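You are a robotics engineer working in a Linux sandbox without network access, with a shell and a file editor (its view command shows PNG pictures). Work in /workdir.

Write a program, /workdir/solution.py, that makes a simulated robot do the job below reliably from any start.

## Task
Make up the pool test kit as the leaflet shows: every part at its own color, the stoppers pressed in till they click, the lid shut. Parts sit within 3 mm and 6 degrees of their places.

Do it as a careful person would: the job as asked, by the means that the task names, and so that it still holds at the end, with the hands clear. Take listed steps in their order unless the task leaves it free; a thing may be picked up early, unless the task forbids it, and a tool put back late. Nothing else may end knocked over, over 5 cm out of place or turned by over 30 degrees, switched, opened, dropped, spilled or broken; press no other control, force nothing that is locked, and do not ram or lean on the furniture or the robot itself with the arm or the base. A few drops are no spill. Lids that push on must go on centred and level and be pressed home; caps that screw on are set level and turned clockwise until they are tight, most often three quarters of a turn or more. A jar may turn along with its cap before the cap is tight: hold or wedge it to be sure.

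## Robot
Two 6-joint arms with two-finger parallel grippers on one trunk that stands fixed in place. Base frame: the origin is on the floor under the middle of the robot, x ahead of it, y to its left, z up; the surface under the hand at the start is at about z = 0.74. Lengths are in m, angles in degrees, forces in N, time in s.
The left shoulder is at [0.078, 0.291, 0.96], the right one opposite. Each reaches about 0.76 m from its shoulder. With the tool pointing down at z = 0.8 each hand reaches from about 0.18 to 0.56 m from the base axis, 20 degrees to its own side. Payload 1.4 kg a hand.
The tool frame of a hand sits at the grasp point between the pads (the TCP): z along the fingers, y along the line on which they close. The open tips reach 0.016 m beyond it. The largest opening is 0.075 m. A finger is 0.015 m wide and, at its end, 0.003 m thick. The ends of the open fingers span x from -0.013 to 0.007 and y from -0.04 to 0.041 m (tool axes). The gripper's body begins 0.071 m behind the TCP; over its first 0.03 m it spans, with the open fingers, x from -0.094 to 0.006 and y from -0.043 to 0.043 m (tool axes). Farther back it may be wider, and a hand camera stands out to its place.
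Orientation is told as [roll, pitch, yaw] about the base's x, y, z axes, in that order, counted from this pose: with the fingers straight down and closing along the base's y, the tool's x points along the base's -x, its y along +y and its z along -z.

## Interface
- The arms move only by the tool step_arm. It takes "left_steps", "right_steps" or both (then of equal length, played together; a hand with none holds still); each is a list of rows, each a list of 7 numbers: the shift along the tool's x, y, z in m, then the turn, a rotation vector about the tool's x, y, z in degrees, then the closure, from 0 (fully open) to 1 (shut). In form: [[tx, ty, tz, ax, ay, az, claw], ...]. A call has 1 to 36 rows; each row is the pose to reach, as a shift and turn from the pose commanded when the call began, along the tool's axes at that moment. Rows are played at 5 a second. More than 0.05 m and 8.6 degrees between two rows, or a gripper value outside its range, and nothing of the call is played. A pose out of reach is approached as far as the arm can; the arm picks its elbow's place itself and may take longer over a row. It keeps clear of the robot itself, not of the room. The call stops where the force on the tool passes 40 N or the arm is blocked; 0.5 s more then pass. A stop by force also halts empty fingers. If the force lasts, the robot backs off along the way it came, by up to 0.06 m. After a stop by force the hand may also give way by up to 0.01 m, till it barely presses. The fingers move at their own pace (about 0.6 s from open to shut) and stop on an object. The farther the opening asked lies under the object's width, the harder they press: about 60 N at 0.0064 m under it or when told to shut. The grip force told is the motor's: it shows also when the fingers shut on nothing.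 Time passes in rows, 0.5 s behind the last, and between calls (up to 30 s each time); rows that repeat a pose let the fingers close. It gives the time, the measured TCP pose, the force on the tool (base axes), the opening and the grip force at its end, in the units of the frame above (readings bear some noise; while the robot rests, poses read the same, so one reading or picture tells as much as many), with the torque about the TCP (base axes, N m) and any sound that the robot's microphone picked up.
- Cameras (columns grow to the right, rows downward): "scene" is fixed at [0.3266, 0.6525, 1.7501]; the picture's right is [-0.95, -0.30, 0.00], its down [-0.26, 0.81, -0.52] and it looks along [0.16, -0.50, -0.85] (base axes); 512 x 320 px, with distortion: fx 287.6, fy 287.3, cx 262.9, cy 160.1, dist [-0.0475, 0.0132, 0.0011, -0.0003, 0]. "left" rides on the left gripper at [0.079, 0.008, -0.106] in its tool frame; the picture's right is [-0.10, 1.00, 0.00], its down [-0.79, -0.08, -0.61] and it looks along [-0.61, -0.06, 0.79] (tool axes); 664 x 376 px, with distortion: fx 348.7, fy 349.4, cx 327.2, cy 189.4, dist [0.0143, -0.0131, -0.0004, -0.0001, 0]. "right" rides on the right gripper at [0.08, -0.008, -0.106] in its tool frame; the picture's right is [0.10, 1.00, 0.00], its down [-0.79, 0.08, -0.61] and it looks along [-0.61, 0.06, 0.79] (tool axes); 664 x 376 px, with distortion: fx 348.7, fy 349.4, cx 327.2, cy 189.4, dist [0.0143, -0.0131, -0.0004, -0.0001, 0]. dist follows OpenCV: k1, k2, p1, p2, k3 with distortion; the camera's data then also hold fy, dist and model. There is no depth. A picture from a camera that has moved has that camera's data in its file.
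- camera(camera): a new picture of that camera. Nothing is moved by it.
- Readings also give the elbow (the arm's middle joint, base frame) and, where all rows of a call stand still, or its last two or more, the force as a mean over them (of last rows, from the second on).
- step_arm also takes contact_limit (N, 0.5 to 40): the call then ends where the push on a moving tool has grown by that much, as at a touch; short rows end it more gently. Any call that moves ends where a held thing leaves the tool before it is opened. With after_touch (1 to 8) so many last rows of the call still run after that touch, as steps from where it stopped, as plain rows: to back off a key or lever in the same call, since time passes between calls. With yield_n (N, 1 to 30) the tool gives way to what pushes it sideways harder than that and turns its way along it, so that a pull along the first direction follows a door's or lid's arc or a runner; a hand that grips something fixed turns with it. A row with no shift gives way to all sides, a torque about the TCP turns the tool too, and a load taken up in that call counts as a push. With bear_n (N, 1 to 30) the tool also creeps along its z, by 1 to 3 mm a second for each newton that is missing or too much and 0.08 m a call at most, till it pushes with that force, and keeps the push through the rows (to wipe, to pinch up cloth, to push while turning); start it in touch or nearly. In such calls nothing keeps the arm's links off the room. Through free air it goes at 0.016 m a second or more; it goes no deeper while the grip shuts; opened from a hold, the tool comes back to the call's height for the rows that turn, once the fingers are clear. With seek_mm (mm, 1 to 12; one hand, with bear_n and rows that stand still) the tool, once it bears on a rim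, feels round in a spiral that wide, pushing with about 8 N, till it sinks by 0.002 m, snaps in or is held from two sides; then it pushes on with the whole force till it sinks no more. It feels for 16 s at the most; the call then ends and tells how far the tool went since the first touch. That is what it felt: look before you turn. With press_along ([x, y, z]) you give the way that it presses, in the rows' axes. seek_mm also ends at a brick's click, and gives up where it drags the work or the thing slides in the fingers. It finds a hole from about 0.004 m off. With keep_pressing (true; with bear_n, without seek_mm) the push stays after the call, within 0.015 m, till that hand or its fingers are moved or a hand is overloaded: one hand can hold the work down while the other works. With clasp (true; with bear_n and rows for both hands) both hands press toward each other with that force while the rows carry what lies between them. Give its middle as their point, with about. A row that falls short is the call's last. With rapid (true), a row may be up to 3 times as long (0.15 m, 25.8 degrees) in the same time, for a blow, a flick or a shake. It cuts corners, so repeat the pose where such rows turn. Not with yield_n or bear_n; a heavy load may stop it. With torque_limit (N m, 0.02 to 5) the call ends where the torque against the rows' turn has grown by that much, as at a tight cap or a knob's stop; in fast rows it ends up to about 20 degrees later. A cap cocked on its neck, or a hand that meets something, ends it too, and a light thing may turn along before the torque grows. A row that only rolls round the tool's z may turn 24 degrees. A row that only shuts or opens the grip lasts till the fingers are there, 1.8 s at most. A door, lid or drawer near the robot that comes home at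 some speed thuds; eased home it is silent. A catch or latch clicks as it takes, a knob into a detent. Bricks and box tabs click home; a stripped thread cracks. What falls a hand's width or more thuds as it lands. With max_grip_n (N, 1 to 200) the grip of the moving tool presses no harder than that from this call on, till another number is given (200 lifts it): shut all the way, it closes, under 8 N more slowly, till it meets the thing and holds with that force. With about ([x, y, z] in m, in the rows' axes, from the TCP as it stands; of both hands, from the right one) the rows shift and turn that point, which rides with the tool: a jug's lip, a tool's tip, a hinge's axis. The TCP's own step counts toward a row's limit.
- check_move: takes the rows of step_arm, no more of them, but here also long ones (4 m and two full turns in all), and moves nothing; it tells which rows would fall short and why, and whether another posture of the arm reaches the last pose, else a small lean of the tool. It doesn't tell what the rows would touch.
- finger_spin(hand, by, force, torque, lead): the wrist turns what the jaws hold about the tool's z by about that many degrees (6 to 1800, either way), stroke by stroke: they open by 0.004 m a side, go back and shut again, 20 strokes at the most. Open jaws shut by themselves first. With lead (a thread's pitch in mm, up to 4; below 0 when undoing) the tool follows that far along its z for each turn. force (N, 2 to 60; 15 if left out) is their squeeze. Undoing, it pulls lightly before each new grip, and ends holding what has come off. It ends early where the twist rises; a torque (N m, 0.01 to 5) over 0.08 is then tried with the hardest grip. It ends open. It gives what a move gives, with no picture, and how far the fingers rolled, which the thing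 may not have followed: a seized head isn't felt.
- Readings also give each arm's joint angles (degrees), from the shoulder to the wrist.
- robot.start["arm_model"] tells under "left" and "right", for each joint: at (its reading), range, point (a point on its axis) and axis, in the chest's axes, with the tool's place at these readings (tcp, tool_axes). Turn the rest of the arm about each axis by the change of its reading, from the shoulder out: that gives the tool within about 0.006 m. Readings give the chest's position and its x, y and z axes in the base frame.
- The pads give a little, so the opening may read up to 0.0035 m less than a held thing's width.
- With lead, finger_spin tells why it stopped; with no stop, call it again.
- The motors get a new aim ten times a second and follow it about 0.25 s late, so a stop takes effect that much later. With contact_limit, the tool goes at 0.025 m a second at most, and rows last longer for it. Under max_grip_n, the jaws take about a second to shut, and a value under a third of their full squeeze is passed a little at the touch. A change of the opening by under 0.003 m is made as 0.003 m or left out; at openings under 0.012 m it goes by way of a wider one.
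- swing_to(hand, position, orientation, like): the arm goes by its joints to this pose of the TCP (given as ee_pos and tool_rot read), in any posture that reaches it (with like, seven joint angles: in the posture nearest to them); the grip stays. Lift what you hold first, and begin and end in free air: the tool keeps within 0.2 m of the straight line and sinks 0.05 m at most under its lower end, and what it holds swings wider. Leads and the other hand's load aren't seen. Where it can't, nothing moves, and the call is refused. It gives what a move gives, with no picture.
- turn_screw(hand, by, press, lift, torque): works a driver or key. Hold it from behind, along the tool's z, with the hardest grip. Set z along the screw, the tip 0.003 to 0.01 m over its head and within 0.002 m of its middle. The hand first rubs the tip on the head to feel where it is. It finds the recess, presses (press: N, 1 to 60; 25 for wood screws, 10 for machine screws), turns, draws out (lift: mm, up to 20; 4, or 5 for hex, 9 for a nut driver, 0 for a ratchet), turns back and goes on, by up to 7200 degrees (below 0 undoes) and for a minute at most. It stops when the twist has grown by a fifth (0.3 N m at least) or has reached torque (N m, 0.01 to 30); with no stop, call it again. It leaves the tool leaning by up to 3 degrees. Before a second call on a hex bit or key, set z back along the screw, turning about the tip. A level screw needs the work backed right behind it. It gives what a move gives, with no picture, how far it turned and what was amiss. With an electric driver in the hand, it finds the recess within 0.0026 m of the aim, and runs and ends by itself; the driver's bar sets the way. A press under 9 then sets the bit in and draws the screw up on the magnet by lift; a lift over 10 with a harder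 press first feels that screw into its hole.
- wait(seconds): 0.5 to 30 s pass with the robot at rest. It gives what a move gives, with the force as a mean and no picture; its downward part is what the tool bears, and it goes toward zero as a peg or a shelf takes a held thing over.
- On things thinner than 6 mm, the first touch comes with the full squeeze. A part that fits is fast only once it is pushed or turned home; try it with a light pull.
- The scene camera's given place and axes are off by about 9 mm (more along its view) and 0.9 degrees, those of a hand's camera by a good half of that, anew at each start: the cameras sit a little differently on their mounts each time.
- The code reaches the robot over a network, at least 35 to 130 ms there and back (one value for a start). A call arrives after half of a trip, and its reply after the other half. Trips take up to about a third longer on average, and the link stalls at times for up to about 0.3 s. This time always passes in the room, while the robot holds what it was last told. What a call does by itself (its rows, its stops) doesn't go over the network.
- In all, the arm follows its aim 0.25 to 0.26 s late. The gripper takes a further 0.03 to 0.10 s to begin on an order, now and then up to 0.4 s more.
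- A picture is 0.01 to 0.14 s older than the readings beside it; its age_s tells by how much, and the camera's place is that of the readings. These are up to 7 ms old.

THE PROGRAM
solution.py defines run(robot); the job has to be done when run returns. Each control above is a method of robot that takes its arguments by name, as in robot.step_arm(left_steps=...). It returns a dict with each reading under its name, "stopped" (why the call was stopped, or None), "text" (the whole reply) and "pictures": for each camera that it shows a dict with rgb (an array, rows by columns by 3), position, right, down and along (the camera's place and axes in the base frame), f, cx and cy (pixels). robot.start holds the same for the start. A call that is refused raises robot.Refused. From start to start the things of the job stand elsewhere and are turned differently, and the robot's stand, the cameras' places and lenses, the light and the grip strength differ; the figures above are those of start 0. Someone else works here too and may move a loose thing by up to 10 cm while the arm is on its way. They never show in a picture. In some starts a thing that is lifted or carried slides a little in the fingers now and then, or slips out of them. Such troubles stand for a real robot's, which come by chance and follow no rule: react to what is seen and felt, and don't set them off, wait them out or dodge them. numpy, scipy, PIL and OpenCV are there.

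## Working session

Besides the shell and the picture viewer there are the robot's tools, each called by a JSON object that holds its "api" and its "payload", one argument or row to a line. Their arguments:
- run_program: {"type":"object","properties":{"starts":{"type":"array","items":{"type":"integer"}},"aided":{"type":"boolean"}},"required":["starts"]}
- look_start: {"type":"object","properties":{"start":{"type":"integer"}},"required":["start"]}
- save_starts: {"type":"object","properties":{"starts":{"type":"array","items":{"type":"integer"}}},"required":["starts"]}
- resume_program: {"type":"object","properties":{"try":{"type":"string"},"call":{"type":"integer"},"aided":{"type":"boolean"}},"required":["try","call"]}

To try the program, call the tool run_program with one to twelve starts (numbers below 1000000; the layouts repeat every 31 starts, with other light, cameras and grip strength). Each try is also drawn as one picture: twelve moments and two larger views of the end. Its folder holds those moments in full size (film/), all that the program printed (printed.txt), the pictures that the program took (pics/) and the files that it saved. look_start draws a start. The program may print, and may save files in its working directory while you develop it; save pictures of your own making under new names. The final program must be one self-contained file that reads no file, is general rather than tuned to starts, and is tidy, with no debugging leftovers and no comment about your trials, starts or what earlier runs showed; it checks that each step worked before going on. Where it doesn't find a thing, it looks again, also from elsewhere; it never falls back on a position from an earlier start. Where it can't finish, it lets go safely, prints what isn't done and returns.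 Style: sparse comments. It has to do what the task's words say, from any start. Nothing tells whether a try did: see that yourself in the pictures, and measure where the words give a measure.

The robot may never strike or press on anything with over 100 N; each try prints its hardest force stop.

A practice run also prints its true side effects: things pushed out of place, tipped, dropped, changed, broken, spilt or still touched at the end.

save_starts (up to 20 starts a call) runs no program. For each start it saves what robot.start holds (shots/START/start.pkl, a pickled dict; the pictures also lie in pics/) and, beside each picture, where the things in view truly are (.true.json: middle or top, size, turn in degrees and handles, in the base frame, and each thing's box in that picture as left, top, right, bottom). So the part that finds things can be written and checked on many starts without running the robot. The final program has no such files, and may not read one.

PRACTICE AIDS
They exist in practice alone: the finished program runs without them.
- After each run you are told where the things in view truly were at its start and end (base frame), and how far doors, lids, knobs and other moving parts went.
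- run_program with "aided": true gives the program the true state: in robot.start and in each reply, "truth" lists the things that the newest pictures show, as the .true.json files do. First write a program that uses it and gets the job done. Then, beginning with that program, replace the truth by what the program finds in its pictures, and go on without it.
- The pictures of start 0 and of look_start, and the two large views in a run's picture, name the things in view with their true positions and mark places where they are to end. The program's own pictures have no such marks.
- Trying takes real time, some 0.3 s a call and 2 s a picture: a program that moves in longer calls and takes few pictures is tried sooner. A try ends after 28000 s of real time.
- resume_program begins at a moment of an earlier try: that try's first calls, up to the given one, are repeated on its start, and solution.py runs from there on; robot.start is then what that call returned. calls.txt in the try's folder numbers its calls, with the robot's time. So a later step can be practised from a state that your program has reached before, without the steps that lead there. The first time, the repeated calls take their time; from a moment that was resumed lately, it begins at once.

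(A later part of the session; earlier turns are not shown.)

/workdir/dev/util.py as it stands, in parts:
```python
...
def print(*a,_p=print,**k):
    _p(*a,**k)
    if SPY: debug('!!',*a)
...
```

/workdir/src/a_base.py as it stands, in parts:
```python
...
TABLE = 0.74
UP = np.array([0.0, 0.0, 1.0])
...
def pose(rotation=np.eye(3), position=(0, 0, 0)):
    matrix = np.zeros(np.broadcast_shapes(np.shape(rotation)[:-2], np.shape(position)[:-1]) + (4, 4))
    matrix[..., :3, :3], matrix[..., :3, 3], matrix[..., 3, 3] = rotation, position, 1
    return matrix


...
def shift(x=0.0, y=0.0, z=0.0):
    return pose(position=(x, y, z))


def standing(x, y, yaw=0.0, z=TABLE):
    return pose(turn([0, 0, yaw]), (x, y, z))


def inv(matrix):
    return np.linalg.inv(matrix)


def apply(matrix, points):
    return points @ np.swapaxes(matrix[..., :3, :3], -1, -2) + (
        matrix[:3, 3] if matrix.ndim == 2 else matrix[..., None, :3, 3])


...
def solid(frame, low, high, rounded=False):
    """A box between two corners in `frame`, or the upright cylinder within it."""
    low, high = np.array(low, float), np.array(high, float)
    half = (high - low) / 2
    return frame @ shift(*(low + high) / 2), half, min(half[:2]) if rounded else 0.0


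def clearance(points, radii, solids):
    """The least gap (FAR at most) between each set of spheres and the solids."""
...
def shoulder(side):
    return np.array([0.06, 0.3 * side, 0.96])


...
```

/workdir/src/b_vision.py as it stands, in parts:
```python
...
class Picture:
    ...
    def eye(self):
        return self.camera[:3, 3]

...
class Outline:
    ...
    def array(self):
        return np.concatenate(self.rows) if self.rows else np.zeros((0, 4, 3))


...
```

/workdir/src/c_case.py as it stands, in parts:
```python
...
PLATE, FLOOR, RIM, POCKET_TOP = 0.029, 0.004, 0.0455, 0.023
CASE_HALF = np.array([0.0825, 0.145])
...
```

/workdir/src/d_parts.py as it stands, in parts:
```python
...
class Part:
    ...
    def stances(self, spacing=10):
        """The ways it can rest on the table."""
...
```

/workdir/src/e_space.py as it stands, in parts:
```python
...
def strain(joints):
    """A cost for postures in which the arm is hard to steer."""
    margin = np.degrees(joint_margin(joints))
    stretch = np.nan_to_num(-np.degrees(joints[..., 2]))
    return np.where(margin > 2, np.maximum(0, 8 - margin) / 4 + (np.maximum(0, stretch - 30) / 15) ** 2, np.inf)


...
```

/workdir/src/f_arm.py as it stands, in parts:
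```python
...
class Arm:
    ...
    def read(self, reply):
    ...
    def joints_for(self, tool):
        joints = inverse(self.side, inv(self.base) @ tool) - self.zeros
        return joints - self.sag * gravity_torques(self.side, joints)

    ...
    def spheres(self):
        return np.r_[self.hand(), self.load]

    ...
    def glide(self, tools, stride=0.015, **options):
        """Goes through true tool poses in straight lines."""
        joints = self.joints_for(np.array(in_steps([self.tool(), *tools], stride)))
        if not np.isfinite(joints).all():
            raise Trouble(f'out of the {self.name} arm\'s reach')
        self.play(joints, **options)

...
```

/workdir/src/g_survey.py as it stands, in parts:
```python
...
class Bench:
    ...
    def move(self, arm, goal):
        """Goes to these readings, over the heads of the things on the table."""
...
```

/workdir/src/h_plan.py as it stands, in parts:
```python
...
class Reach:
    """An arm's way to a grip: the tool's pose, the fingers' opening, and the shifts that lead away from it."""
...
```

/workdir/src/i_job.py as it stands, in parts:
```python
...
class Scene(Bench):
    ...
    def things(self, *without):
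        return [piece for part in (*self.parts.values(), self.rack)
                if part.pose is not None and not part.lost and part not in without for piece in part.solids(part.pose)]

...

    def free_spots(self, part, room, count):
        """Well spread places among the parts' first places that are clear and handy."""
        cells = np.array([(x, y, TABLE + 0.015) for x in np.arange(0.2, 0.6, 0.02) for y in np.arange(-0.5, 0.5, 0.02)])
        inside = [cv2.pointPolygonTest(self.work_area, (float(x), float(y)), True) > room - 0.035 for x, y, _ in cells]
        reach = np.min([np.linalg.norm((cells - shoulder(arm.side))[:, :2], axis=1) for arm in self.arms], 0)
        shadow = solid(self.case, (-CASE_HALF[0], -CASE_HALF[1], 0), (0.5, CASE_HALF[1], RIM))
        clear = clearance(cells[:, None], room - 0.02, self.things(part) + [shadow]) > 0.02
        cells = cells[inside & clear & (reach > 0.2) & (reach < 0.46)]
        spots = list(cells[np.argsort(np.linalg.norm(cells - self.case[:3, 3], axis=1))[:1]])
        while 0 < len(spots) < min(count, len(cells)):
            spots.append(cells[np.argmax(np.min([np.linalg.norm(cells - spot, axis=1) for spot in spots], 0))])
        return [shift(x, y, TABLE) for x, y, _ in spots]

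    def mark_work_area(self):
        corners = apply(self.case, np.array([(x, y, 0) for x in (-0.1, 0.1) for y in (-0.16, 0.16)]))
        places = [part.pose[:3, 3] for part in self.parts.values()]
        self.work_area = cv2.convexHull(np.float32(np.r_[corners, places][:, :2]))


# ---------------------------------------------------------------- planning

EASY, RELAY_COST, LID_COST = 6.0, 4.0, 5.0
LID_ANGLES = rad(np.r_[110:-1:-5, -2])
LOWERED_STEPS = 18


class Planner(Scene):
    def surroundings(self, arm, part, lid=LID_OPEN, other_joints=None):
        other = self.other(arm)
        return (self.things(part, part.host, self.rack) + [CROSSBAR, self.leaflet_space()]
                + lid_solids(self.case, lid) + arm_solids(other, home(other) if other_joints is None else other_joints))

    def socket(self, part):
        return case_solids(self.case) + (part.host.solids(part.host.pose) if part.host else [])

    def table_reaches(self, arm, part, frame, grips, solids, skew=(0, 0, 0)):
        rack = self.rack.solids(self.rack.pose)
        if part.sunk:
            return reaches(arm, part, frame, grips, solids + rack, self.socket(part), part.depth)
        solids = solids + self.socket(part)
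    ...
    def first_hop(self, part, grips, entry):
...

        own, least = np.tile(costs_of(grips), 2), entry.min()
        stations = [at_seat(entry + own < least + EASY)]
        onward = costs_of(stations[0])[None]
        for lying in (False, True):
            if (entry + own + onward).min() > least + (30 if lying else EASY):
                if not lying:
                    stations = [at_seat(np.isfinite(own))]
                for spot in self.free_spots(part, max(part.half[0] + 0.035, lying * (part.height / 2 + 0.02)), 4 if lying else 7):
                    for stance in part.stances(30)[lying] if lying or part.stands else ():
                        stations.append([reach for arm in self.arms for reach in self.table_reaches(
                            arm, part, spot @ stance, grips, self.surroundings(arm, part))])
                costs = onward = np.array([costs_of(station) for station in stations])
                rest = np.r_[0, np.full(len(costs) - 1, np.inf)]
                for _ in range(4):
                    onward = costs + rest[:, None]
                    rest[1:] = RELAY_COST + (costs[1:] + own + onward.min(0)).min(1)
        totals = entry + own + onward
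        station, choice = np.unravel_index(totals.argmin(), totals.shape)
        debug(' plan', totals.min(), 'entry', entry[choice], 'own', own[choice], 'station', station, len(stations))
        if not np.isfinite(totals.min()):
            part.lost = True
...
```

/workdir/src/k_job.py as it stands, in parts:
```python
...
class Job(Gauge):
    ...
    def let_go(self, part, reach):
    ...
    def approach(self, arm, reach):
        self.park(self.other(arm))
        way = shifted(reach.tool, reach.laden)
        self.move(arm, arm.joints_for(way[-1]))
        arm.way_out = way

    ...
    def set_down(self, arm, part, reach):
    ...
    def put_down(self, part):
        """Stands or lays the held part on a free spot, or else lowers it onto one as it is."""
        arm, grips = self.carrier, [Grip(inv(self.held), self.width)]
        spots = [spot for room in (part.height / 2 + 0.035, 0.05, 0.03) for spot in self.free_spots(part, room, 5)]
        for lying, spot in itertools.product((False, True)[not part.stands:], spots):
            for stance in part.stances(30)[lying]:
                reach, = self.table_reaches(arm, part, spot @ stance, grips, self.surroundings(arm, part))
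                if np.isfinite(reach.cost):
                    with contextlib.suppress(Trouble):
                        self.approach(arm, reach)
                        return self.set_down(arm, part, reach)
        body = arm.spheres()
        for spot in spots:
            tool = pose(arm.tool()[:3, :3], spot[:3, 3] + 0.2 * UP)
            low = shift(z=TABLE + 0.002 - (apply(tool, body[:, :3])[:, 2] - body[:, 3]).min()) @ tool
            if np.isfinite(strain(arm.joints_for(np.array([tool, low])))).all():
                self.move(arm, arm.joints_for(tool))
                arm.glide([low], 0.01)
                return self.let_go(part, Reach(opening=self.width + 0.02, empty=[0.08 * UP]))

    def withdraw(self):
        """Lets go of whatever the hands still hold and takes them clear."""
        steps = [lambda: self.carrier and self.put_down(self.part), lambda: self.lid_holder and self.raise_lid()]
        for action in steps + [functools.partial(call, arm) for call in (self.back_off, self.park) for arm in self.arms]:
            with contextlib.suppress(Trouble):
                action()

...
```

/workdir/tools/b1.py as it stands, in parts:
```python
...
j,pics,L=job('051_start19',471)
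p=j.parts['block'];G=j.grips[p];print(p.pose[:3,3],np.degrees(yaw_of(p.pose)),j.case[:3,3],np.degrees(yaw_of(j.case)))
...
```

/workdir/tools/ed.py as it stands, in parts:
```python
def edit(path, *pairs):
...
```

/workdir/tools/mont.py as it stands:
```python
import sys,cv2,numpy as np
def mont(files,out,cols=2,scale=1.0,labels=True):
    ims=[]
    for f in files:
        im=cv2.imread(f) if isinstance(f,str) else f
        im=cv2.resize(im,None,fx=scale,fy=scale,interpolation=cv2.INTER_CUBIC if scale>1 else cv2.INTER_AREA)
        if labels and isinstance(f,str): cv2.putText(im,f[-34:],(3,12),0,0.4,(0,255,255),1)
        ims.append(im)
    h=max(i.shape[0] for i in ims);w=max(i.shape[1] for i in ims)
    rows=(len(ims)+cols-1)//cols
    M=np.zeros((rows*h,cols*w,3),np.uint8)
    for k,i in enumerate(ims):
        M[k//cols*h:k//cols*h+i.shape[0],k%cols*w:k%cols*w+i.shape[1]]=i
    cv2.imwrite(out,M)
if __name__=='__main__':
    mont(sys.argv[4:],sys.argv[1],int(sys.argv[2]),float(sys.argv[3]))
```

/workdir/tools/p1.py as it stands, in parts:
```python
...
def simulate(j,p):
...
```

```bash
cd /workdir && cat src/b_vision.py src/c_case.py; cat dev/util.py; cat dev/none.py dev/short.py
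```

```text
# ---------------------------------------------------------------- pictures

def sample(image, pixels):
    flat = np.clip(np.nan_to_num(pixels.reshape(1, -1, 2)), -9, 9999).astype(np.float32)
    parts = [cv2.remap(image, flat[:, i:i + 30000], None, cv2.INTER_LINEAR, borderMode=cv2.BORDER_REPLICATE)[0]
             for i in range(0, flat.shape[1], 30000)]
    return np.concatenate(parts or [np.zeros(0, image.dtype)]).reshape(pixels.shape[:-1] + image.shape[2:])


def log_colour(rgb):
    return np.log(np.asarray(rgb, np.float32) + 12)


class Picture:
    """A hand camera's picture; `camera` is its best known pose in the world."""

    def __init__(self, data, arm):
        self.rgb = np.ascontiguousarray(data['rgb'], np.uint8)
        self.focal = np.array([data['f'], data.get('fy', data['f'])])
        self.centre = np.array([data['cx'], data['cy']])
        self.dist = np.array(data.get('dist', np.zeros(5)), float)
        self.size = np.array(self.rgb.shape[1::-1])
        self.arm, self.joints, self.gap = arm, arm.joints, arm.gap
        self.locate()

    def locate(self):
        self.camera = self.arm.tool(self.joints) @ self.arm.lens
        self.hand = np.zeros(self.rgb.shape[:2], np.uint8)
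        self.paint(self.hand, hand_pieces(self.gap), self.tool, 4)

    @property
    def tool(self):
        return self.camera @ inv(self.arm.lens)

    @property
    def eye(self):
        return self.camera[:3, 3]

    def project(self, points, camera=None):
        camera = self.camera if camera is None else camera
        local = (points - camera[:3, 3]) @ camera[:3, :3]
        flat = local[..., :2] / np.maximum(local[..., 2:], 0.005)
        r2 = np.minimum((flat ** 2).sum(-1, keepdims=True), 1.6)
        pixels = flat * (1 + self.dist[0] * r2 + self.dist[1] * r2 ** 2) * self.focal + self.centre
        return np.where(local[..., 2:] > 0, pixels, -999.0)

    def on_plane(self, pixels, height):
        flat = (np.asarray(pixels, float) - self.centre) / self.focal
        r2 = (flat ** 2).sum(-1, keepdims=True)
        flat = flat / (1 + self.dist[0] * r2 + self.dist[1] * r2 ** 2)
        rays = np.concatenate([flat, np.ones_like(r2)], -1) @ self.camera[:3, :3].T
        return self.eye + rays * (height - self.eye[2]) / np.minimum(rays[..., 2:], -1e-3)

    def paint(self, mask, pieces, frame, grow):
        for piece in pieces:
            points = apply(frame, piece)
            points = points[(points - self.eye) @ self.camera[:3, 2] > 0.01]
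            if len(points) > 2:
                hull = cv2.convexHull(self.project(points).round().astype(np.int32))
                cv2.fillConvexPoly(mask, hull, 255)
                if grow:
                    cv2.polylines(mask, [hull], True, 255, 2 * grow)

    def colours(self, pixels):
        return sample(self.rgb, pixels) * self.arm.balance

    def shows(self, pixels, hidden=None):
        inside = ((pixels > 2) & (pixels < self.size - 3)).all(-1)
        return inside & (sample(self.hand if hidden is None else hidden, pixels) < 1)


class Outline:
    """Points on a thing's edges, each with the edge's direction, the way out across it, and its kind."""

    def __init__(self):
        self.rows = []

    def add(self, points, along, outward, kind):
        points = np.atleast_2d(points)
        columns = [np.broadcast_to(np.asarray(c, float), (len(points), 3)) for c in (points, along, outward, kind)]
        self.rows.append(np.stack(columns, 1))

    def line(self, start, end, outward, kind, spacing=0.004):
        start, end = np.array(start, float), np.array(end, float)
        count = max(2, int(np.linalg.norm(end - start) / spacing))
        self.add(start + (np.arange(count)[:, None] + 0.5) / count * (end - start), unit(end - start), outward, kind)

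    def circle(self, centre, radius, kind, count=28):
        angles = np.linspace(0, 2 * np.pi, count, endpoint=False)
        out = np.c_[np.cos(angles), np.sin(angles), 0 * angles]
        self.add(np.array(centre) + radius * out, np.cross(UP, out), out, kind)

    def array(self):
        return np.concatenate(self.rows) if self.rows else np.zeros((0, 4, 3))


def find_edges(picture, frame, outline, reach, hidden, judge):
    """Searches across each edge point; `judge` rates the colour steps met on the way."""
    points = apply(frame, outline[:, 0])
    pixels = picture.project(points)
    along = picture.project(points + 1e-4 * outline[:, 1] @ frame[:3, :3].T) - pixels
    out = picture.project(points + 1e-3 * outline[:, 2] @ frame[:3, :3].T) - pixels
    normals = unit(along[:, ::-1] * [-1, 1])
    breadth = (normals * out).sum(1)
    normals *= np.sign(breadth)[:, None]
    usable = picture.shows(pixels, hidden) & (abs(breadth) > 0.25)
    outline, pixels, normals = outline[usable], pixels[usable], normals[usable]
    if not usable.any():
        return outline, pixels, normals, 0
    offsets = np.arange(-reach - 3, reach + 3.01, 0.25)
    track = pixels[:, None] + normals[:, None] * offsets[:, None]
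    colours = picture.colours(track)
    centres = np.arange(12, len(offsets) - 12)
    rating = judge(log_colour(colours), centres, outline[:, 3])
    best = (rating * np.exp(-0.5 * (offsets[centres] / reach) ** 2)).argmax(1)
    rows = np.arange(len(best))[:, None]
    at = centres[best][:, None]
    window = at + np.arange(-5, 6)
    contrast = unit(colours[rows, at + 4] - colours[rows, at - 4])
    slope = ((colours[rows, window + 2] - colours[rows, window - 2]) * contrast).sum(2)
    slope = np.maximum(slope - 0.5 * slope.max(1, keepdims=True), 0) + 1e-6
    found = (slope * offsets[window]).sum(1) / slope.sum(1)
    good = rating[rows[:, 0], best] > 0.2
    return outline[good], (pixels + normals * found[:, None])[good], normals[good], usable.sum()


def known_step(logs, centres, steps):
    """Rates steps against the change of log colour that each edge should show."""
    axis = steps - 0.6 * steps.mean(1, keepdims=True)
    axis = axis / (axis * steps).sum(1, keepdims=True)
    level = (logs * axis[:, None]).sum(2)
    return np.minimum(level[:, centres + 3] - level[:, centres - 3], 1.5)


class Fit:
    """A thing's pose from its edges, held near a prior pose by `spread`.

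    Blur and shading make a thing look fatter or thinner, by about `slack` pixels.
    """

    def __init__(self, picture, prior, spread, outline_at, judge, hidden=None, reaches=(5, 3, 2, 1.5), slack=0.01):
        weight = np.eye(7) / slack ** 2
        weight[:6, :6] = inv(covariance(spread))
        self.pose, swell = prior, 0.0
        for reach in reaches:
            edges, pixels, normals, self.tried = find_edges(
                picture, self.pose, outline_at(self.pose), reach, hidden, judge)
            scale = max(0.45, reach / 3)

            def misses(frame):
                return ((picture.project(apply(frame, edges[:, 0])) - pixels) * normals).sum(1) + swell

            for _ in range(4):
                miss = misses(self.pose)
                slopes = np.stack([(misses(self.pose @ step(d)) - miss) / 1e-5 for d in np.eye(6) * 1e-5]
                                  + [np.ones(len(miss))], 1)
                trust = 1 / (1 + (miss / scale) ** 2) / (2 * scale) ** 2
                doubt = inv(slopes.T @ (slopes * trust[:, None]) + weight)
                change = doubt @ (slopes.T @ (trust * miss) + weight @ np.r_[six_of(inv(prior) @ self.pose), swell])
                self.pose, swell = self.pose @ step(-change[:6]), swell - change[6]
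        self.edges, self.pixels, self.miss, self.swell = edges, pixels, misses(self.pose), swell
        self.hits = int((abs(self.miss) < 0.9).sum())
        self.share = self.hits / max(self.tried, 1)
        self.covariance = doubt[:6, :6]
        self.information = inv(self.covariance) - weight[:6, :6] + np.eye(6)


def best_fit(fits):
    """The first fit that is plainly right, or else the best."""
    best = None
    for fit in fits:
        if best is None or fit.share > best.share:
            best = fit
        if best.share > 0.85:
            break
    return best


WIDE_AND_NARROW = ((8, 4, 2, 1.5), (16, 8, 4, 2, 1.5), (4, 2, 1.5))


# ---------------------------------------------------------------- the case
# Its frame lies on the table under its middle, x toward the hinge.

PLATE, FLOOR, RIM, POCKET_TOP = 0.029, 0.004, 0.0455, 0.023
CASE_HALF = np.array([0.0825, 0.145])
POCKET = np.array([-0.053, 0.0])
HINGE = np.array([0.084, 0.0, 0.0455])
TAB_PINCH, TAB_WIDTH = np.array([-0.18, 0.0, 0.01]), 0.05
LID_LENGTH, LID_DEPTH, LID_OPEN = 0.168, 0.066, rad(110)
PLATE_RGB, CASE_RGB = (212, 217, 230), (45, 70, 140)
# Each well's x, y and its ring's outer radius in mm, and the ring's colour beside PLATE_RGB.
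WELLS = {
    'grey': (0, -116, 10.3, (146, 153, 167)), 'teal': (0, -66, 18.65, (82, 161, 173)),
    'purple': (2, -20, 19.35, (132, 98, 187)), 'blue': (2, 26, 19.35, (84, 125, 219)),
    'green': (2, 72, 19.35, (92, 175, 126)), 'pink': (2, 118, 19.35, (245, 160, 202)),
    'white': (51, -116, 24.35, (235, 235, 240)), 'brown': (51, -66, 24.35, (135, 105, 98)),
    'yellow': (54, -20, 19.35, (240, 210, 100)), 'black': (54, 26, 19.35, (80, 80, 88)),
    'orange': (54, 72, 19.35, (235, 147, 103)), 'red': (54, 118, 19.35, (205, 92, 100))}


def well_centre(name, z=PLATE):
    return np.array([WELLS[name][0] * MM, WELLS[name][1] * MM, z])


def make_case_outline():
    outline = Outline()
    for name, (_, _, radius, rgb) in WELLS.items():
        if name != 'white':
            outline.circle(well_centre(name), radius * MM, log_colour(PLATE_RGB) - log_colour(rgb))
    return outline.array()


CASE_OUTLINE = make_case_outline()


def lid_frame(case, angle):
    """At the hinge, with x running back from the lid's free edge and z out through its top."""
    return case @ pose(turn([0, angle, 0]), HINGE)


def lid_solids(case, angle):
    lid, half = lid_frame(case, angle), CASE_HALF[1]
    return [solid(lid, (-LID_LENGTH, -half, LID_DEPTH - 0.004), (0, half, LID_DEPTH)),
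            solid(lid, (-LID_LENGTH, -half, 0), (0, 0.004 - half, LID_DEPTH)),
            solid(lid, (-LID_LENGTH, half - 0.004, 0), (0, half, LID_DEPTH)),
            solid(lid, (-LID_LENGTH, -half, 0), (0.004 - LID_LENGTH, half, LID_DEPTH)),
            solid(lid, (-0.006, -half, 0), (0, half, LID_DEPTH)),
            solid(lid, (-LID_LENGTH - 0.02, -0.025, -0.004), (-LID_LENGTH, 0.025, 0.013))]


def wall_solids(case):
    x, y = CASE_HALF
    return [solid(case, (-x, -y, 0), (0.003 - x, y, RIM)), solid(case, (x - 0.003, -y, 0), (x, y, RIM)),
            solid(case, (-x, -y, 0), (x, 0.003 - y, RIM)), solid(case, (-x, y - 0.003, 0), (x, y, RIM))]


def case_box(case):
    return solid(case, (*-CASE_HALF, 0), (*CASE_HALF, RIM))


def case_solids(case):
    x, y = CASE_HALF
    return wall_solids(case) + [solid(case, (-0.026, -y, 0), (x, y, PLATE)),
                                solid(case, (-0.073, -0.062, 0), (-0.033, 0.062, POCKET_TOP))]


def fit_case(picture, prior, spread, solids=(), ladders=((5, 3, 2, 1.5),)):
    def outline_at(frame):
        return CASE_OUTLINE[unhidden(picture.eye, apply(frame, CASE_OUTLINE[:, 0]), [*solids, *wall_solids(frame)])]
    return best_fit(Fit(picture, prior, spread, outline_at, known_step, None, reaches) for reaches in ladders)


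def annulus(inner, outer, cell):
    size = int(outer / cell) + 2
    radius = np.hypot(*np.mgrid[-size:size + 1, -size:size + 1]) * cell
    kernel = np.clip((radius - inner) / cell + 0.5, 0, 1) * np.clip((outer - radius) / cell + 0.5, 0, 1)
    return (kernel / kernel.sum()).astype(np.float32)


def ring_candidates(picture, cell=0.002):
    """Places on the plate's plane that look like a coloured ring: well, place (complex) and score."""
    xs, ys = np.arange(0.15, 0.8, cell), np.arange(-0.4, 0.5, cell)
    pixels = picture.project(np.stack(np.broadcast_arrays(xs[:, None], ys[None], TABLE + PLATE), -1))
    seen = ((pixels > 0) & (pixels < picture.size)).all(-1)
    flat = log_colour(picture.colours(pixels)) * seen[..., None]
    scores = dict.fromkeys(('teal', 'purple', 'blue', 'green', 'pink', 'yellow', 'orange', 'red'), 0)
    for scale in (0.88, 1, 1.13):
        hole, ring, around = (cv2.filter2D(flat, -1, annulus(a * scale * MM, b * scale * MM, cell))
                              for a, b in ((-9, 11), (14.5, 18), (20.5, 24)))
        tint = ring - around - (ring - around).mean(2, keepdims=True)
        dark = np.clip((around - hole).mean(2) / 0.7, 0, 1) * seen
        strength = (tint ** 2).sum(2)
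        for name in scores:
            wanted = log_colour(WELLS[name][3]) - log_colour(PLATE_RGB)
            wanted -= wanted.mean()
            match = tint @ unit(wanted)
            match = (match - np.sqrt(np.maximum(strength - match ** 2, 0))) / np.linalg.norm(wanted)
            scores[name] = np.maximum(scores[name], np.minimum(match, 1) * dark).astype(np.float32)
    found = []
    for name, score in scores.items():
        for _ in range(4):
            i, j = np.unravel_index(score.argmax(), score.shape)
            if score[i, j] > 0.15:
                found.append((name, xs[i] + 1j * ys[j], score[i, j]))
            cv2.circle(score, (int(j), int(i)), 11, 0, -1)
    return found


def find_case(picture):
    """Looks for the case anywhere in the picture; gives a Fit or None."""
    found = ring_candidates(picture)
    if len(found) < 4:
        return None
    wells = np.array([well_centre(name) for name, _, _ in found])
    model = wells @ [1, 1j, 0]
    seen, score = np.array([f[1] for f in found]), np.array([f[2] for f in found])
    best, chosen = 0, np.zeros(0)
    for a, b in itertools.combinations(range(len(found)), 2):
        factor = (seen[a] - seen[b]) / (model[a] - model[b] or 1e-9)
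        if 0.75 < abs(factor) < 1.3 and abs(np.angle(factor)) < 1.2:
            miss = abs(seen[a] + factor * (model - model[a]) - seen)
            total = (score * (1 - miss / 0.018))[miss < 0.009].sum()
            if total > best:
                best, chosen = total, miss < 0.009
    if chosen.sum() < 4:
        return None
    factor, origin = np.polyfit(model[chosen], seen[chosen], 1)
    guess = standing(origin.real, origin.imag, np.angle(factor))
    pixels = picture.project(np.c_[seen.real, seen.imag, 0 * score + TABLE + PLATE][chosen])
    spread = np.r_[[0.03] * 3, [0.08] * 3]
    change = least_squares(lambda v: np.r_[
        (picture.project(apply(guess @ step(v), wells[chosen])) - pixels).ravel(), v / spread], np.zeros(6)).x
    fit = fit_case(picture, guess @ step(change), spread)
    return fit if fit.hits > 70 and fit.share > 0.55 else None


import pickle, time, sys, types, traceback, os
np.set_printoptions(precision=2, suppress=True, linewidth=190)
SPY=None
def debug(*a):
    t=' '.join(str(np.round(x,3) if isinstance(x,(float,np.floating)) else x) for x in a)
    if SPY: open('debug.txt','a').write(f'[{SPY.n} {time.process_time():.0f}s] {t}\n')
    else: sys.stdout.write(t+'\n')
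def print(*a,_p=print,**k):
    _p(*a,**k)
    if SPY: debug('!!',*a)
def extras(r): return {k:v for k,v in r.items() if not k.startswith(('left_','right_','chest')) and 'allow' not in k and k not in('text','pictures','truth','time_s') and v is not None}
def draw(tag,p,fits):
    if SPY is None: return
    im=cv2.resize(np.ascontiguousarray(p.rgb[...,::-1]),None,fx=2,fy=2,interpolation=cv2.INTER_CUBIC)
    for f in fits:
        if f is None: continue
        for u,m in zip(p.project(apply(f.pose,f.edges[:,0])),f.miss): cv2.circle(im,tuple((2*u+.5).round().astype(int)),1,(0,255,0) if abs(m)<.9 else (255,0,255),-1)
    cv2.imwrite(f'd{SPY.n:04d}_{tag}.jpg',im[::-1,::-1],[cv2.IMWRITE_JPEG_QUALITY,80])
class Spy:
    def __init__(s,robot,n=0):
        global SPY; SPY=s
        s.r=robot; s.start=robot.start; s.Refused=robot.Refused; s.log=[]; s.last=robot.start; s.n=n; s.truth={}; s.marks={}; s.moves=[]
    def __getattr__(s,k):
        def call(**kw):
            s.n+=1; r=getattr(s.r,k)(**kw)
            for t in r.get('truth') or []: s.truth[t['name']]=t
            if k=='camera':
                d=dict(r['pictures'][kw['camera']]); d['rgb']=cv2.imencode('.png',np.asarray(d['rgb']))[1]
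                s.log.append(dict(h=kw['camera'],n=s.n,r={a:b for a,b in s.last.items() if a not in('pictures','text')},pic=d,truth=r.get('truth')))
            elif 'left_ee_pos' in r: s.last=r; s.moves.append((s.n,k,kw,{a:b for a,b in r.items() if a not in('pictures','text','truth')}))
            return r
        return call
    def mark(s,j):
        s.marks[s.n]=pickle.dumps(state_of(j))
    def save(s,**kw):
        pickle.dump(dict(log=s.log,start=dict(s.start),truth=s.truth,marks=s.marks,moves=s.moves,**kw),open('log.pkl','wb'))
def plain(o): return {k:v for k,v in vars(o).items() if isinstance(v,(np.ndarray,float,int,bool,type(None)))}
PART_STATE=('pose','placed','lost','sought','sunk')
def state_of(j):
    return dict(job=plain(j),arms=[plain(a) for a in j.arms],parts={p.name:{k:getattr(p,k) for k in PART_STATE} for p in(*j.parts.values(),j.rack)},members=[p.name for p in j.rack.members])
def restore(j,st):
    vars(j).update(st['job'])
    for a,d in zip(j.arms,st['arms']): vars(a).update(d)
    for p in(*j.parts.values(),j.rack): vars(p).update(st['parts'][p.name])
    j.rack.members={p:v for p,v in j.rack.members.items() if p.name in st['members']}
def resumed(robot,run,n):
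    L=pickle.load(open(f'/workdir/runs/{run}/log.pkl','rb'))
    spy=Spy(robot,n);j=Job(types.SimpleNamespace(start=L['start']))
    if n in L.get('marks',{}): restore(j,pickle.loads(L['marks'][n]))
    else:
        for a,e in zip(j.arms,L['errors']): a.base,a.sag,a.zeros,a.lens=e[:4];a.claw=1
        j.case=L['case']
        for e in L['log']:
            a=j.arms[e['h']=='right'];a.read(e['r']);d=dict(e['pic']);d['rgb']=cv2.imdecode(d['rgb'],1);j.pictures.append(Picture(d,a))
        j.balance_colours();j.find_parts()
    if not j.pictures:
        for a in j.arms:
            e=[e for e in L['log'] if e['h']==a.name][1];a.read(e['r']);d=dict(e['pic']);d['rgb']=cv2.imdecode(d['rgb'],1);j.pictures.append(Picture(d,a))
    for a in j.arms:
        a.robot=spy;a.read(robot.start)
        b=Arm(types.SimpleNamespace(start=L['start']),a.name)
        for m,k,kw,r in L['moves']:
            rows=kw.get(a.name+'_steps')
            if m<=n and rows: b.read(r);b.aim=b.reading() if r['stopped'] else b.aim@step(np.r_[rows[-1][:3],rad(rows[-1][3:6])])
        a.aim=b.aim
    spy.start=L['start'];spy.mark(j)
    return spy,j
def finish(spy,j): spy.mark(j);spy.save(case=j.case,errors=[(a.base,a.sag,a.zeros,a.lens) for a in j.arms])
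VERBOSE=False
def true_of(part):
    for t in [t for e in SPY.log[:-3:-1] for t in e['truth'] or []]:
        n=t['name'].replace(' reagent bottle','').replace('large ','').replace(' color slide',' slide').replace('twin comparator ','').replace('sample ','')
        if n==part.name: return f"true {t['centre']} tilt {t.get('tilt')} z {t.get('foot_top_z')}"
    return ''
SKIP=()
SKIP=('yellow','black','orange','red','blue','green','pink')
```

```bash
cd /workdir && cat tools/b1.py tools/p1.py tools/p3.py tools/p5.py tools/replay.py tools/ed.py tools/lg.sh; cat dev/x16.py
```

```text
from replay import *
j,pics,L=job('051_start19',471)
p=j.parts['block'];G=j.grips[p];print(p.pose[:3,3],np.degrees(yaw_of(p.pose)),j.case[:3,3],np.degrees(yaw_of(j.case)))
for a in j.arms:a.joints=home(a)
opt=costs_of(j.pick_reaches(p,G)).reshape(2,-1)
def show(c):
    for a,cc in zip('lr',c):
        k=np.argsort(cc+costs_of(G))[:6];print(a,np.isfinite(cc).sum(),[(int(np.sign(G[i].tool[1,1])),round(np.degrees(np.arccos(-G[i].tool[2,2]))),(G[i].tool[:3,3]*1e3).round()[[0,2]].tolist(),round(cc[i],1)) for i in k if np.isfinite(cc[i])])
show(opt)
show(np.array([costs_of(j.seat_reaches(a,p,G,np.ones(len(G),bool))) for a in j.arms]))
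print([s[:2,3] for s in j.free_spots(p,.091,7)])
print({n:q.pose[:2,3] for n,q in j.parts.items() if not q.placed})
print(j.work_area[:,0])
from replay import *
S.debug=lambda*a:None
LY=pickle.load(open('../v/layouts.pkl','rb'))
st=pickle.load(open('../shots/0/start.pkl','rb'))
def setup(s):
    case,T=LY[s];j=Job(types.SimpleNamespace(start=st));j.case=case
    for a in j.arms: a.joints=home(a)
    j.note(j.rack,T['red slide'])
    for n,p in j.parts.items():
        if n in T and p not in j.rack.members: j.note(p,T[n])
    for p in j.parts.values():
        if p.pose is None: p.pose=case;p.skip=True
    j.mark_work_area();return j
def simulate(j,p):
    o='';tot=0
    for hop in range(5):
        G=j.grips[p];opt=j.pick_reaches(p,G)
        try: k,put,seat=j.first_hop(p,G,costs_of(opt))
        except Trouble: return o+f'NONE({costs_of(opt).min():.1f})',99
        g=G[k%len(G)];c=opt[k].cost+g.cost+put.cost;tot+=c+4*(hop>0)
        o+=f"[{'lr'[k//len(G)]} {opt[k].cost:.1f}+{g.cost:.1f}+{put.cost:.1f} t{np.degrees(np.arctan2(g.tool[2,0]*-1,-g.tool[2,2])):.0f} w{g.width*1e3:.0f}{' LID'*opt[k].lid_lowered}{' SKEW'*bool(opt[k].opening>.07)}{f' drop{put.drop*1e3:.0f}'*(put.drop>.007)}]"
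        j.rack.members.pop(p,None)
        if seat: return o,tot
        p.pose=put.tool@inv(g.tool)
    return o,99
if __name__=='__main__':
  for s in map(int,sys.argv[1:] or LY):
    j=setup(s);t=time.time();o=f'{s}: '
    for n,p in j.parts.items():
        if not hasattr(p,'skip'):
            d,tot=simulate(j,p)
            if tot>5: o+=f'{n} {d}; '
        j.rack.members.pop(p,None);p.placed=True;j.note(p,j.seat_of(p))
    o+='lid '+str([110-5*(len(j.way_for_lid(a,LID_ANGLES)[0])-1) for a in j.arms])
    print(o,round(time.time()-t),'s',flush=True)
import sys
sys.path.insert(0,'/workdir/snap');import solution
from p1 import *
def synth(seed):
    r=np.random.default_rng(seed);keys=list(LY)
    for _ in range(1000):
        s=keys[r.integers(len(keys))];case,T=LY[s]
        new=standing(r.uniform(.33,.52),r.uniform(-.09,.12),rad(r.normal(0,2)))
        N={n:new@inv(case)@f for n,f in T.items()}
        N['block']=N['block']@standing(0,0,r.uniform(0,6.28),0)
        P=np.array([f[:3,3] for f in N.values()])
        others=np.array([f[:3,3] for n,f in N.items() if n!='block'])
        box=Block().solids(N['block'])
        if P[:,0].min()>.18 and P[:,0].max()<.79 and abs(P[:,1]).max()<.55 and clearance(others[:,None]+[0,0,.01],.015,box).min()>.025 and clearance(apply(N['block'],np.array([[[.056,0,.02]],[[-.056,0,.02]]])),.014,[case_box(new)]).min()>.02: break
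    LY['x']=(new,N);j=setup('x');del LY['x'];return j,s
if __name__=='__main__':
  for seed in range(int(sys.argv[1]),int(sys.argv[2])):
    j,s=synth(seed);t=time.time();o=f'{seed} (from {s}, case {j.case[:2,3].round(2)}): '
    for n,p in j.parts.items():
        if not hasattr(p,'skip'):
            at=p.pose[:2,3].round(2);d,tot=simulate(j,p)
            if tot>12: o+=f'{n} {at} {d}; '
        j.rack.members.pop(p,None);p.placed=True;j.note(p,j.seat_of(p))
    o+='lid '+str([110-5*(len(j.way_for_lid(a,LID_ANGLES)[0])-1) for a in j.arms])
    print(o,round(time.time()-t),'s',flush=True)
from p1 import *
r=np.random.default_rng(int(sys.argv[1]));keys=list(LY)
for k in range(int(sys.argv[2])):
    s=keys[r.integers(len(keys))];j=setup(s);name=sys.argv[3:][k%len(sys.argv[3:])].replace('_',' ')
    for n,p in j.parts.items():
        if n==name: break
        j.rack.members.pop(p,None);p.placed=True;j.note(p,j.seat_of(p))
    if hasattr(p,'skip'): continue
    j.rack.members.pop(p,None);ly=p.stances()[1]
    for _ in range(500):
        st_=ly[r.integers(len(ly))] if not p.clicks or r.random()<.6 else ly[-1]
        f=shift(*p.pose[:2,3]+r.normal(0,.03,2),TABLE)@st_;b=p.spheres()
        if clearance(apply(f,b[:,:3])[None],b[:,3],j.things(p)+[case_box(j.case)])[0]>.003: break
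    p.pose=f;t=time.time();j.grips[p]=grips_for(p,p.holds,True);o,tot=simulate(j,p)
    print(s,name,len(j.grips[p]),f[:2,3].round(2),f[:3,2].round(1),o,round(tot),round(time.time()-t),'s',flush=True)
import sys,pickle,types,importlib
sys.path.insert(0,'/workdir');sys.path.insert(0,'/workdir/tools')
import solution as S
from solution import *
from mont import mont
def load(run):
    L=pickle.load(open(f'/workdir/runs/{run}/log.pkl','rb'))
    robot=types.SimpleNamespace(start=L['start'])
    b=Bench(robot)
    if L.get('errors'):
        for a,e in zip(b.arms,L['errors']): a.base,a.sag,a.zeros,a.lens=e[:4]
    b.case=L.get('case')
    for e in L['log']:
        a=b.arms[e['h']=='right'];a.read(e['r']);d=dict(e['pic']);d['rgb']=cv2.imdecode(d['rgb'],1)
        p=Picture(d,a);p.n=e['n'];b.pictures.append(p)
    if b.case is not None: b.balance_colours()
    return b,L
def bgr(p): return np.ascontiguousarray(np.clip(p.rgb[...,::-1],0,255).astype(np.uint8))
def job(run,n=None):
    """Job as at the last mark <= n, and the run's pictures by call number."""
    L=pickle.load(open(f'/workdir/runs/{run}/log.pkl','rb'))
    j=Job(types.SimpleNamespace(start=L['start']));ms=sorted(L['marks'])
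    restore(j,pickle.loads(L['marks'][max([m for m in ms if m<=(n or 0)] or ms[:1])]));pics={}
    for e in L['log']:
        a=j.arms[e['h']=='right'];a.read(e['r']);d=dict(e['pic']);d['rgb']=cv2.imdecode(d['rgb'],1)
        pics[e['n']]=Picture(d,a);pics[e['n']].truth=e.get('truth')
    return j,pics,L
def edit(path, *pairs):
    path='/workdir/'+path
    s=open(path).read()
    for a,b in pairs:
        if isinstance(a,tuple):
            i=s.index(a[0]); j=s.index(a[1],i) if a[1] else len(s); s=s[:i]+b+s[j:]
        else:
            assert s.count(a)==1,(path,a,s.count(a)); s=s.replace(a,b)
    open(path,'w').write(s)
#!/bin/bash
# lg.sh run from to (line numbers)
f=/workdir/runs/$1/debug.txt; [ -f $f ] || f=/workdir/runs/$1/printed.txt
sed -n "$2,$3p" $f | sed -E 's/\[ +/[/g; s/ +/ /g; s/ [0-9]+s\]/]/; s/\{\}//; s/(\.[0-9])[0-9]([] ])/\1\2/g' | cut -c1-${4:-150}
RUN,MARK=open('/workdir/dev/which.txt').read().split()[:2]
NAMES=[n.replace('_',' ') for n in open('/workdir/dev/which.txt').read().split()[2:]]
def topple(j,part,rng):
    j.part=part
    for _ in range(4):
        try:
            if part.lost: j.find_again(part)
            j.fetch(part);j.check_held();break
        except Trouble as t: print(t);j.recover();part.lost=True
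    arm=j.carrier;spots=j.free_spots(part,.07,6)+[standing(*part.pose[:2,3])]*(3*part.stands)
    for _ in range(2000):
        spot=spots[rng.integers(len(spots))];a=rng.uniform(0,6.28)
        lean=rad(50 if 'stopper' in part.name else 30)
        f=spot@shift(z=.004+part.half[0]*np.sin(lean))@pose(turn([lean*np.cos(a),lean*np.sin(a),0]))@standing(0,0,rng.uniform(0,6.28),0)
        tool=f@inv(j.held);q=arm.joints_for(np.array([tool,shift(z=.11)@tool]))
        body=np.array([spot[:3,3]+[d*np.sin(a),-d*np.cos(a),.012] for d in np.linspace(0,part.height+.01,6)])
        if clearance(body[None],.012,j.things(part)+[case_box(j.case)])[0]>.02 and abs(body[:,1]).max()<.45 and body[:,0].min()>.22 and abs(tool[2,1])<.2 and strain(q).max()<1 and room_for(arm,q,.06,j.things(part)+[table_solid(),case_box(j.case)]).min()>.003: break
    else: raise Stuck('no topple')
    j.move(arm,q[1]);arm.glide([tool]);arm.set_gap(.06)
    j.carrier,arm.load,arm.weight=None,np.zeros((0,4)),0.
    arm.glide([shift(z=.1)@tool]);part.pose,part.lost=spot,True
    arm.look();debug('TOPPLED',part.name,true_of(part))
def run(robot):
    spy,j=resumed(robot,RUN,int(MARK));rng=np.random.default_rng(int(time.time()))
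    try:
        for name in NAMES:
            part=j.parts[name.lstrip('+')]
            try:
                if name[0]!='+': topple(j,part,rng)
                j.install(part);debug('INSTALLED',name,true_of(part))
            except (Stuck,Trouble) as e: print('FAILED',name,e);j.withdraw()
    finally: j.withdraw();finish(spy,j)
```

```bash
cd /workdir/tools && cat > t.py <<'EOF'
from replay import *
ims=[cv2.imread(f'../shots/{s}/pics/000_scene.png') for s in (19,17,4,9,13,16)]
cv2.imwrite('../v/m.png',np.vstack([np.hstack(ims[:3]),np.hstack(ims[3:])]))
EOF
rm -f ../v/m.png; python3 t.py; ls ../shots/19/pics | head
```

```text
000_left.json
000_left.png
000_left.true.json
000_right.json
000_right.png
000_right.true.json
000_scene.json
000_scene.png
000_scene.true.json
```

View /workdir/v/m.png

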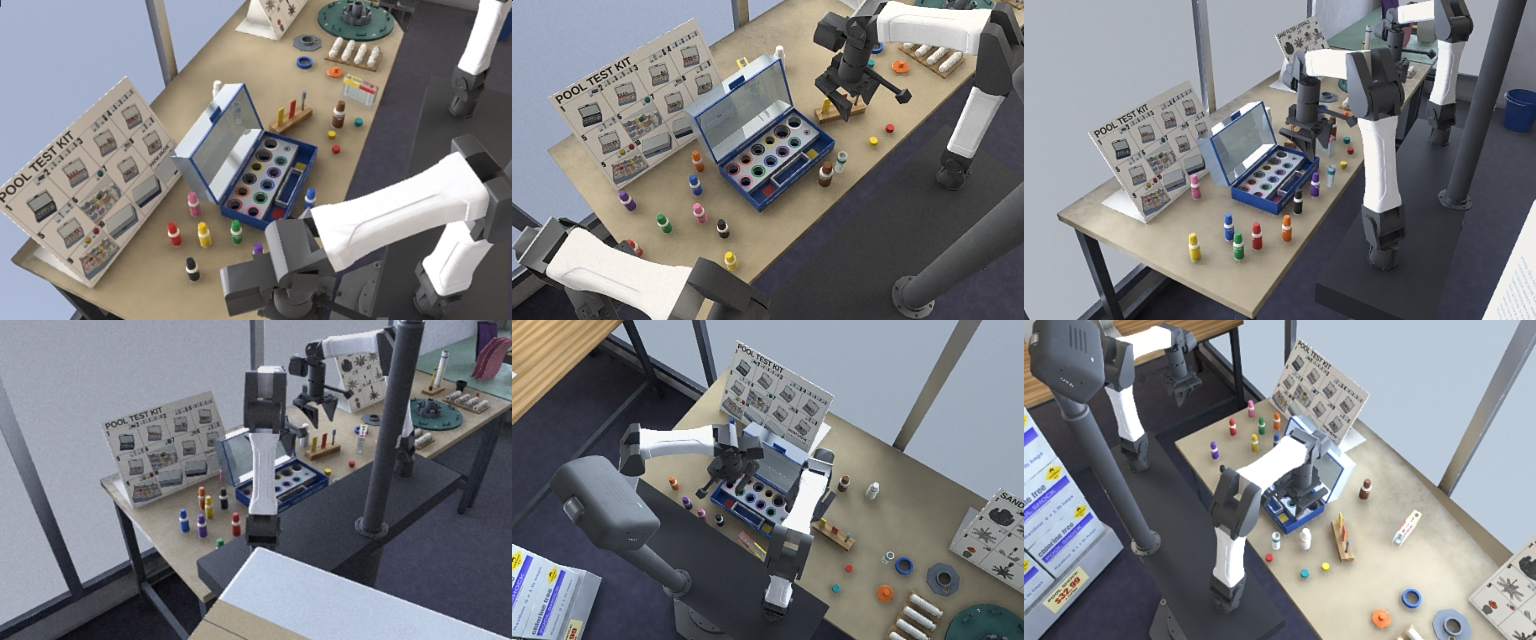

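```bash
cd /workdir/tools && cat > e.py <<'EOF'
from ed import edit
edit('src/i_job.py',
(("    def free_spots(self, part, room, count):","# ---------------------------------------------------------------- planning"),
'''    def mark_work_area(self):
        """Notes the stretch of the table, in the case's frame, that the kit takes up at first."""
        points = [apply(inv(self.case) @ part.pose, part.spheres()[:, :3])[:, :2] for part in self.parts.values()]
        points = np.concatenate([*points, [CASE_HALF, -CASE_HALF]])
        self.work_area = np.array([points.min(0) - 0.015, points.max(0) + 0.015])

    def free_places(self, part, stance, count):
        """Clear and handy poses in the work area for the part to rest in: between the arms, near it, then well spread."""
        cells = np.array([(x, y, TABLE) for x in np.arange(0.2, 0.6, 0.02) for y in np.arange(-0.5, 0.5, 0.02)])
        reach = np.min([np.linalg.norm((cells - shoulder(arm.side))[:, :2], axis=1) for arm in self.arms], 0)
        body = part.spheres()
        points = cells[:, None] + apply(stance, body[:, :3])
        flat = apply(inv(self.case), points)[..., :2]
        usable = ((flat > self.work_area[0]) & (flat < self.work_area[1])).all((1, 2)) & (reach > 0.2) & (reach < 0.46)
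        shadow = solid(self.case, (*-CASE_HALF, 0), (0.5, CASE_HALF[1], RIM))
        room = clearance(points[usable], body[:, 3] + 0.01, self.things(part) + [shadow]) + 0.01
        cells = cells[usable][room > max(0.7 * room.max(initial=0), 0.012)]
        if not len(cells):
            return []
        spots = [cells[np.argmin(np.linalg.norm(cells[:, :2] - near, axis=1))] for near in ((0.3, 0), part.pose[:2, 3])]
        while len(spots) < min(count, len(cells)):
            spots.append(cells[np.argmax(np.min([np.linalg.norm(cells - spot, axis=1) for spot in spots], 0))])
        return [shift(*spot) @ stance for spot in spots]


'''),
('''                for spot in self.free_spots(part, max(part.half[0] + 0.035, lying * (part.height / 2 + 0.02)), 4 if lying else 7):
                    for stance in part.stances(30)[lying] if lying or part.stands else ():
                        stations.append([reach for arm in self.arms for reach in self.table_reaches(
                            arm, part, spot @ stance, grips, self.surroundings(arm, part))])
''','''                for stance in part.stances(30)[lying] if lying or part.stands else ():
                    for frame in self.free_places(part, stance, 9 if part.round and not lying else 5):
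                        stations.append([reach for arm in self.arms for reach in self.table_reaches(
                            arm, part, frame, grips, self.surroundings(arm, part))])
'''))
edit('src/k_job.py',
(("        spots = [spot for room in (part.height / 2 + 0.035","    def withdraw(self):"),
'''        for lying in (False, True)[not part.stands:]:
            for frame in [frame for stance in part.stances(30)[lying] for frame in self.free_places(part, stance, 9)]:
                reach, = self.table_reaches(arm, part, frame, grips, self.surroundings(arm, part))
                if np.isfinite(reach.cost):
                    with contextlib.suppress(Trouble):
                        self.approach(arm, reach)
                        return self.set_down(arm, part, reach)
        body = arm.spheres()
        for frame in self.free_places(part, pose((arm.tool() @ self.held)[:3, :3], 0.02 * UP), 9):
            tool = shift(z=0.15) @ frame @ inv(self.held)
            low = shift(z=TABLE + 0.002 - (apply(tool, body[:, :3])[:, 2] - body[:, 3]).min()) @ tool
            if np.isfinite(strain(arm.joints_for(np.array([tool, low])))).all():
                self.move(arm, arm.joints_for(tool))
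                arm.glide([low], 0.01)
                return self.let_go(part, Reach(opening=self.width + 0.02, empty=[0.08 * UP]))

'''))
edit('dev/util.py',
('''    j.rack.members={p:v for p,v in j.rack.members.items() if p.name in st['members']}
''','''    j.rack.members={p:v for p,v in j.rack.members.items() if p.name in st['members']}
    w=getattr(j,'work_area',None)
    if w is not None and w.ndim==3:
        w=apply(inv(j.case),np.c_[w[:,0],np.full(len(w),TABLE)])[:,:2];j.work_area=np.array([w.min(0)-.015,w.max(0)+.015])
'''))
edit('dev/x16.py',("j.free_spots(part,.07,6)","[standing(*f[:2,3]) for f in j.free_places(part,np.eye(4),9)]"))
EOF
python3 e.py && cd .. && ./build.sh dev/none.py && cd tools && cat >> b1.py <<'EOF'
EOF
python3 - <<'EOF'
s=open('b1.py').read()
s=s.replace("print([s[:2,3] for s in j.free_spots(p,.091,7)])","for st in p.stances(30)[0][:6]: print([s[:2,3].round(2).tolist() for s in j.free_places(p,st,5)])").replace("print(j.work_area[:,0])","print(j.work_area)\nfrom p1 import simulate\nt=time.time();print(simulate(j,p),time.time()-t)")
open('b1.py','w').write(s)
EOF
python3 b1.py 2>&1 | cut -c1-260
```

```text
[ 0.36 -0.35  0.74] -11.352133794091332 [0.48 0.09 0.74] 1.5853215335866448
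l 1 [(1, 60, [-8.0, 70.0], np.float64(14.4))]
r 120 [(1, 15, [-4.0, 57.0], np.float64(0.0)), (1, 20, [-5.0, 57.0], np.float64(0.0)), (1, 25, [-5.0, 56.0], np.float64(0.0)), (1, 30, [-6.0, 56.0], np.float64(0.0)), (1, 35, [-6.0, 55.0], np.float64(0.0)), (1, 10, [-3.0, 58.0], np.float64(0.0))]
l 212 [(1, 15, [-4.0, 57.0], np.float64(0.6)), (1, 20, [-5.0, 57.0], np.float64(0.6)), (1, 25, [-5.0, 56.0], np.float64(0.6)), (1, 30, [-6.0, 56.0], np.float64(0.6)), (1, 35, [-6.0, 55.0], np.float64(0.6)), (1, 10, [-3.0, 58.0], np.float64(0.5))]
r 89 [(-1, 30, [6.0, 56.0], np.float64(0.5)), (-1, 35, [6.0, 55.0], np.float64(0.5)), (-1, 25, [5.0, 56.0], np.float64(0.8)), (-1, 40, [7.0, 55.0], np.float64(0.5)), (-1, 45, [7.0, 54.0], np.float64(0.5)), (-1, 20, [5.0, 57.0], np.float64(1.4))]
[[0.36, -0.22], [0.36, -0.34], [0.5, 0.42], [0.34, 0.28], [0.52, -0.3]]
[[0.38, -0.22], [0.36, -0.34], [0.5, 0.4], [0.34, 0.26], [0.52, -0.3]]
[[0.42, -0.2], [0.36, -0.32], [0.32, 0.38], [0.5, 0.32], [0.34, 0.24]]
[[0.32, 0.0], [0.36, -0.3], [0.5, 0.38], [0.3, 0.24], [0.36, 0.36]]
[[0.32, 0.18], [0.36, -0.32], [0.5, 0.38], [0.32, 0.36], [0.34, -0.18]]
[[0.36, -0.2], [0.36, -0.32], [0.5, 0.4], [0.34, 0.3], [0.52, -0.3]]
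{'block': array([ 0.36, -0.35]), 'yellow slide': array([ 0.54, -0.11]), 'red slide': array([ 0.52, -0.16]), 'yellow stopper': array([ 0.39, -0.15]), 'red stopper': array([ 0.35, -0.1 ])}
[[-0.18 -0.45]
 [ 0.3   0.33]]
('[r 0.0+0.0+0.4 t15 w28][l 0.0+0.0+0.6 t30 w28]', np.float64(5.054038061183564)) 30.70522141456604
```

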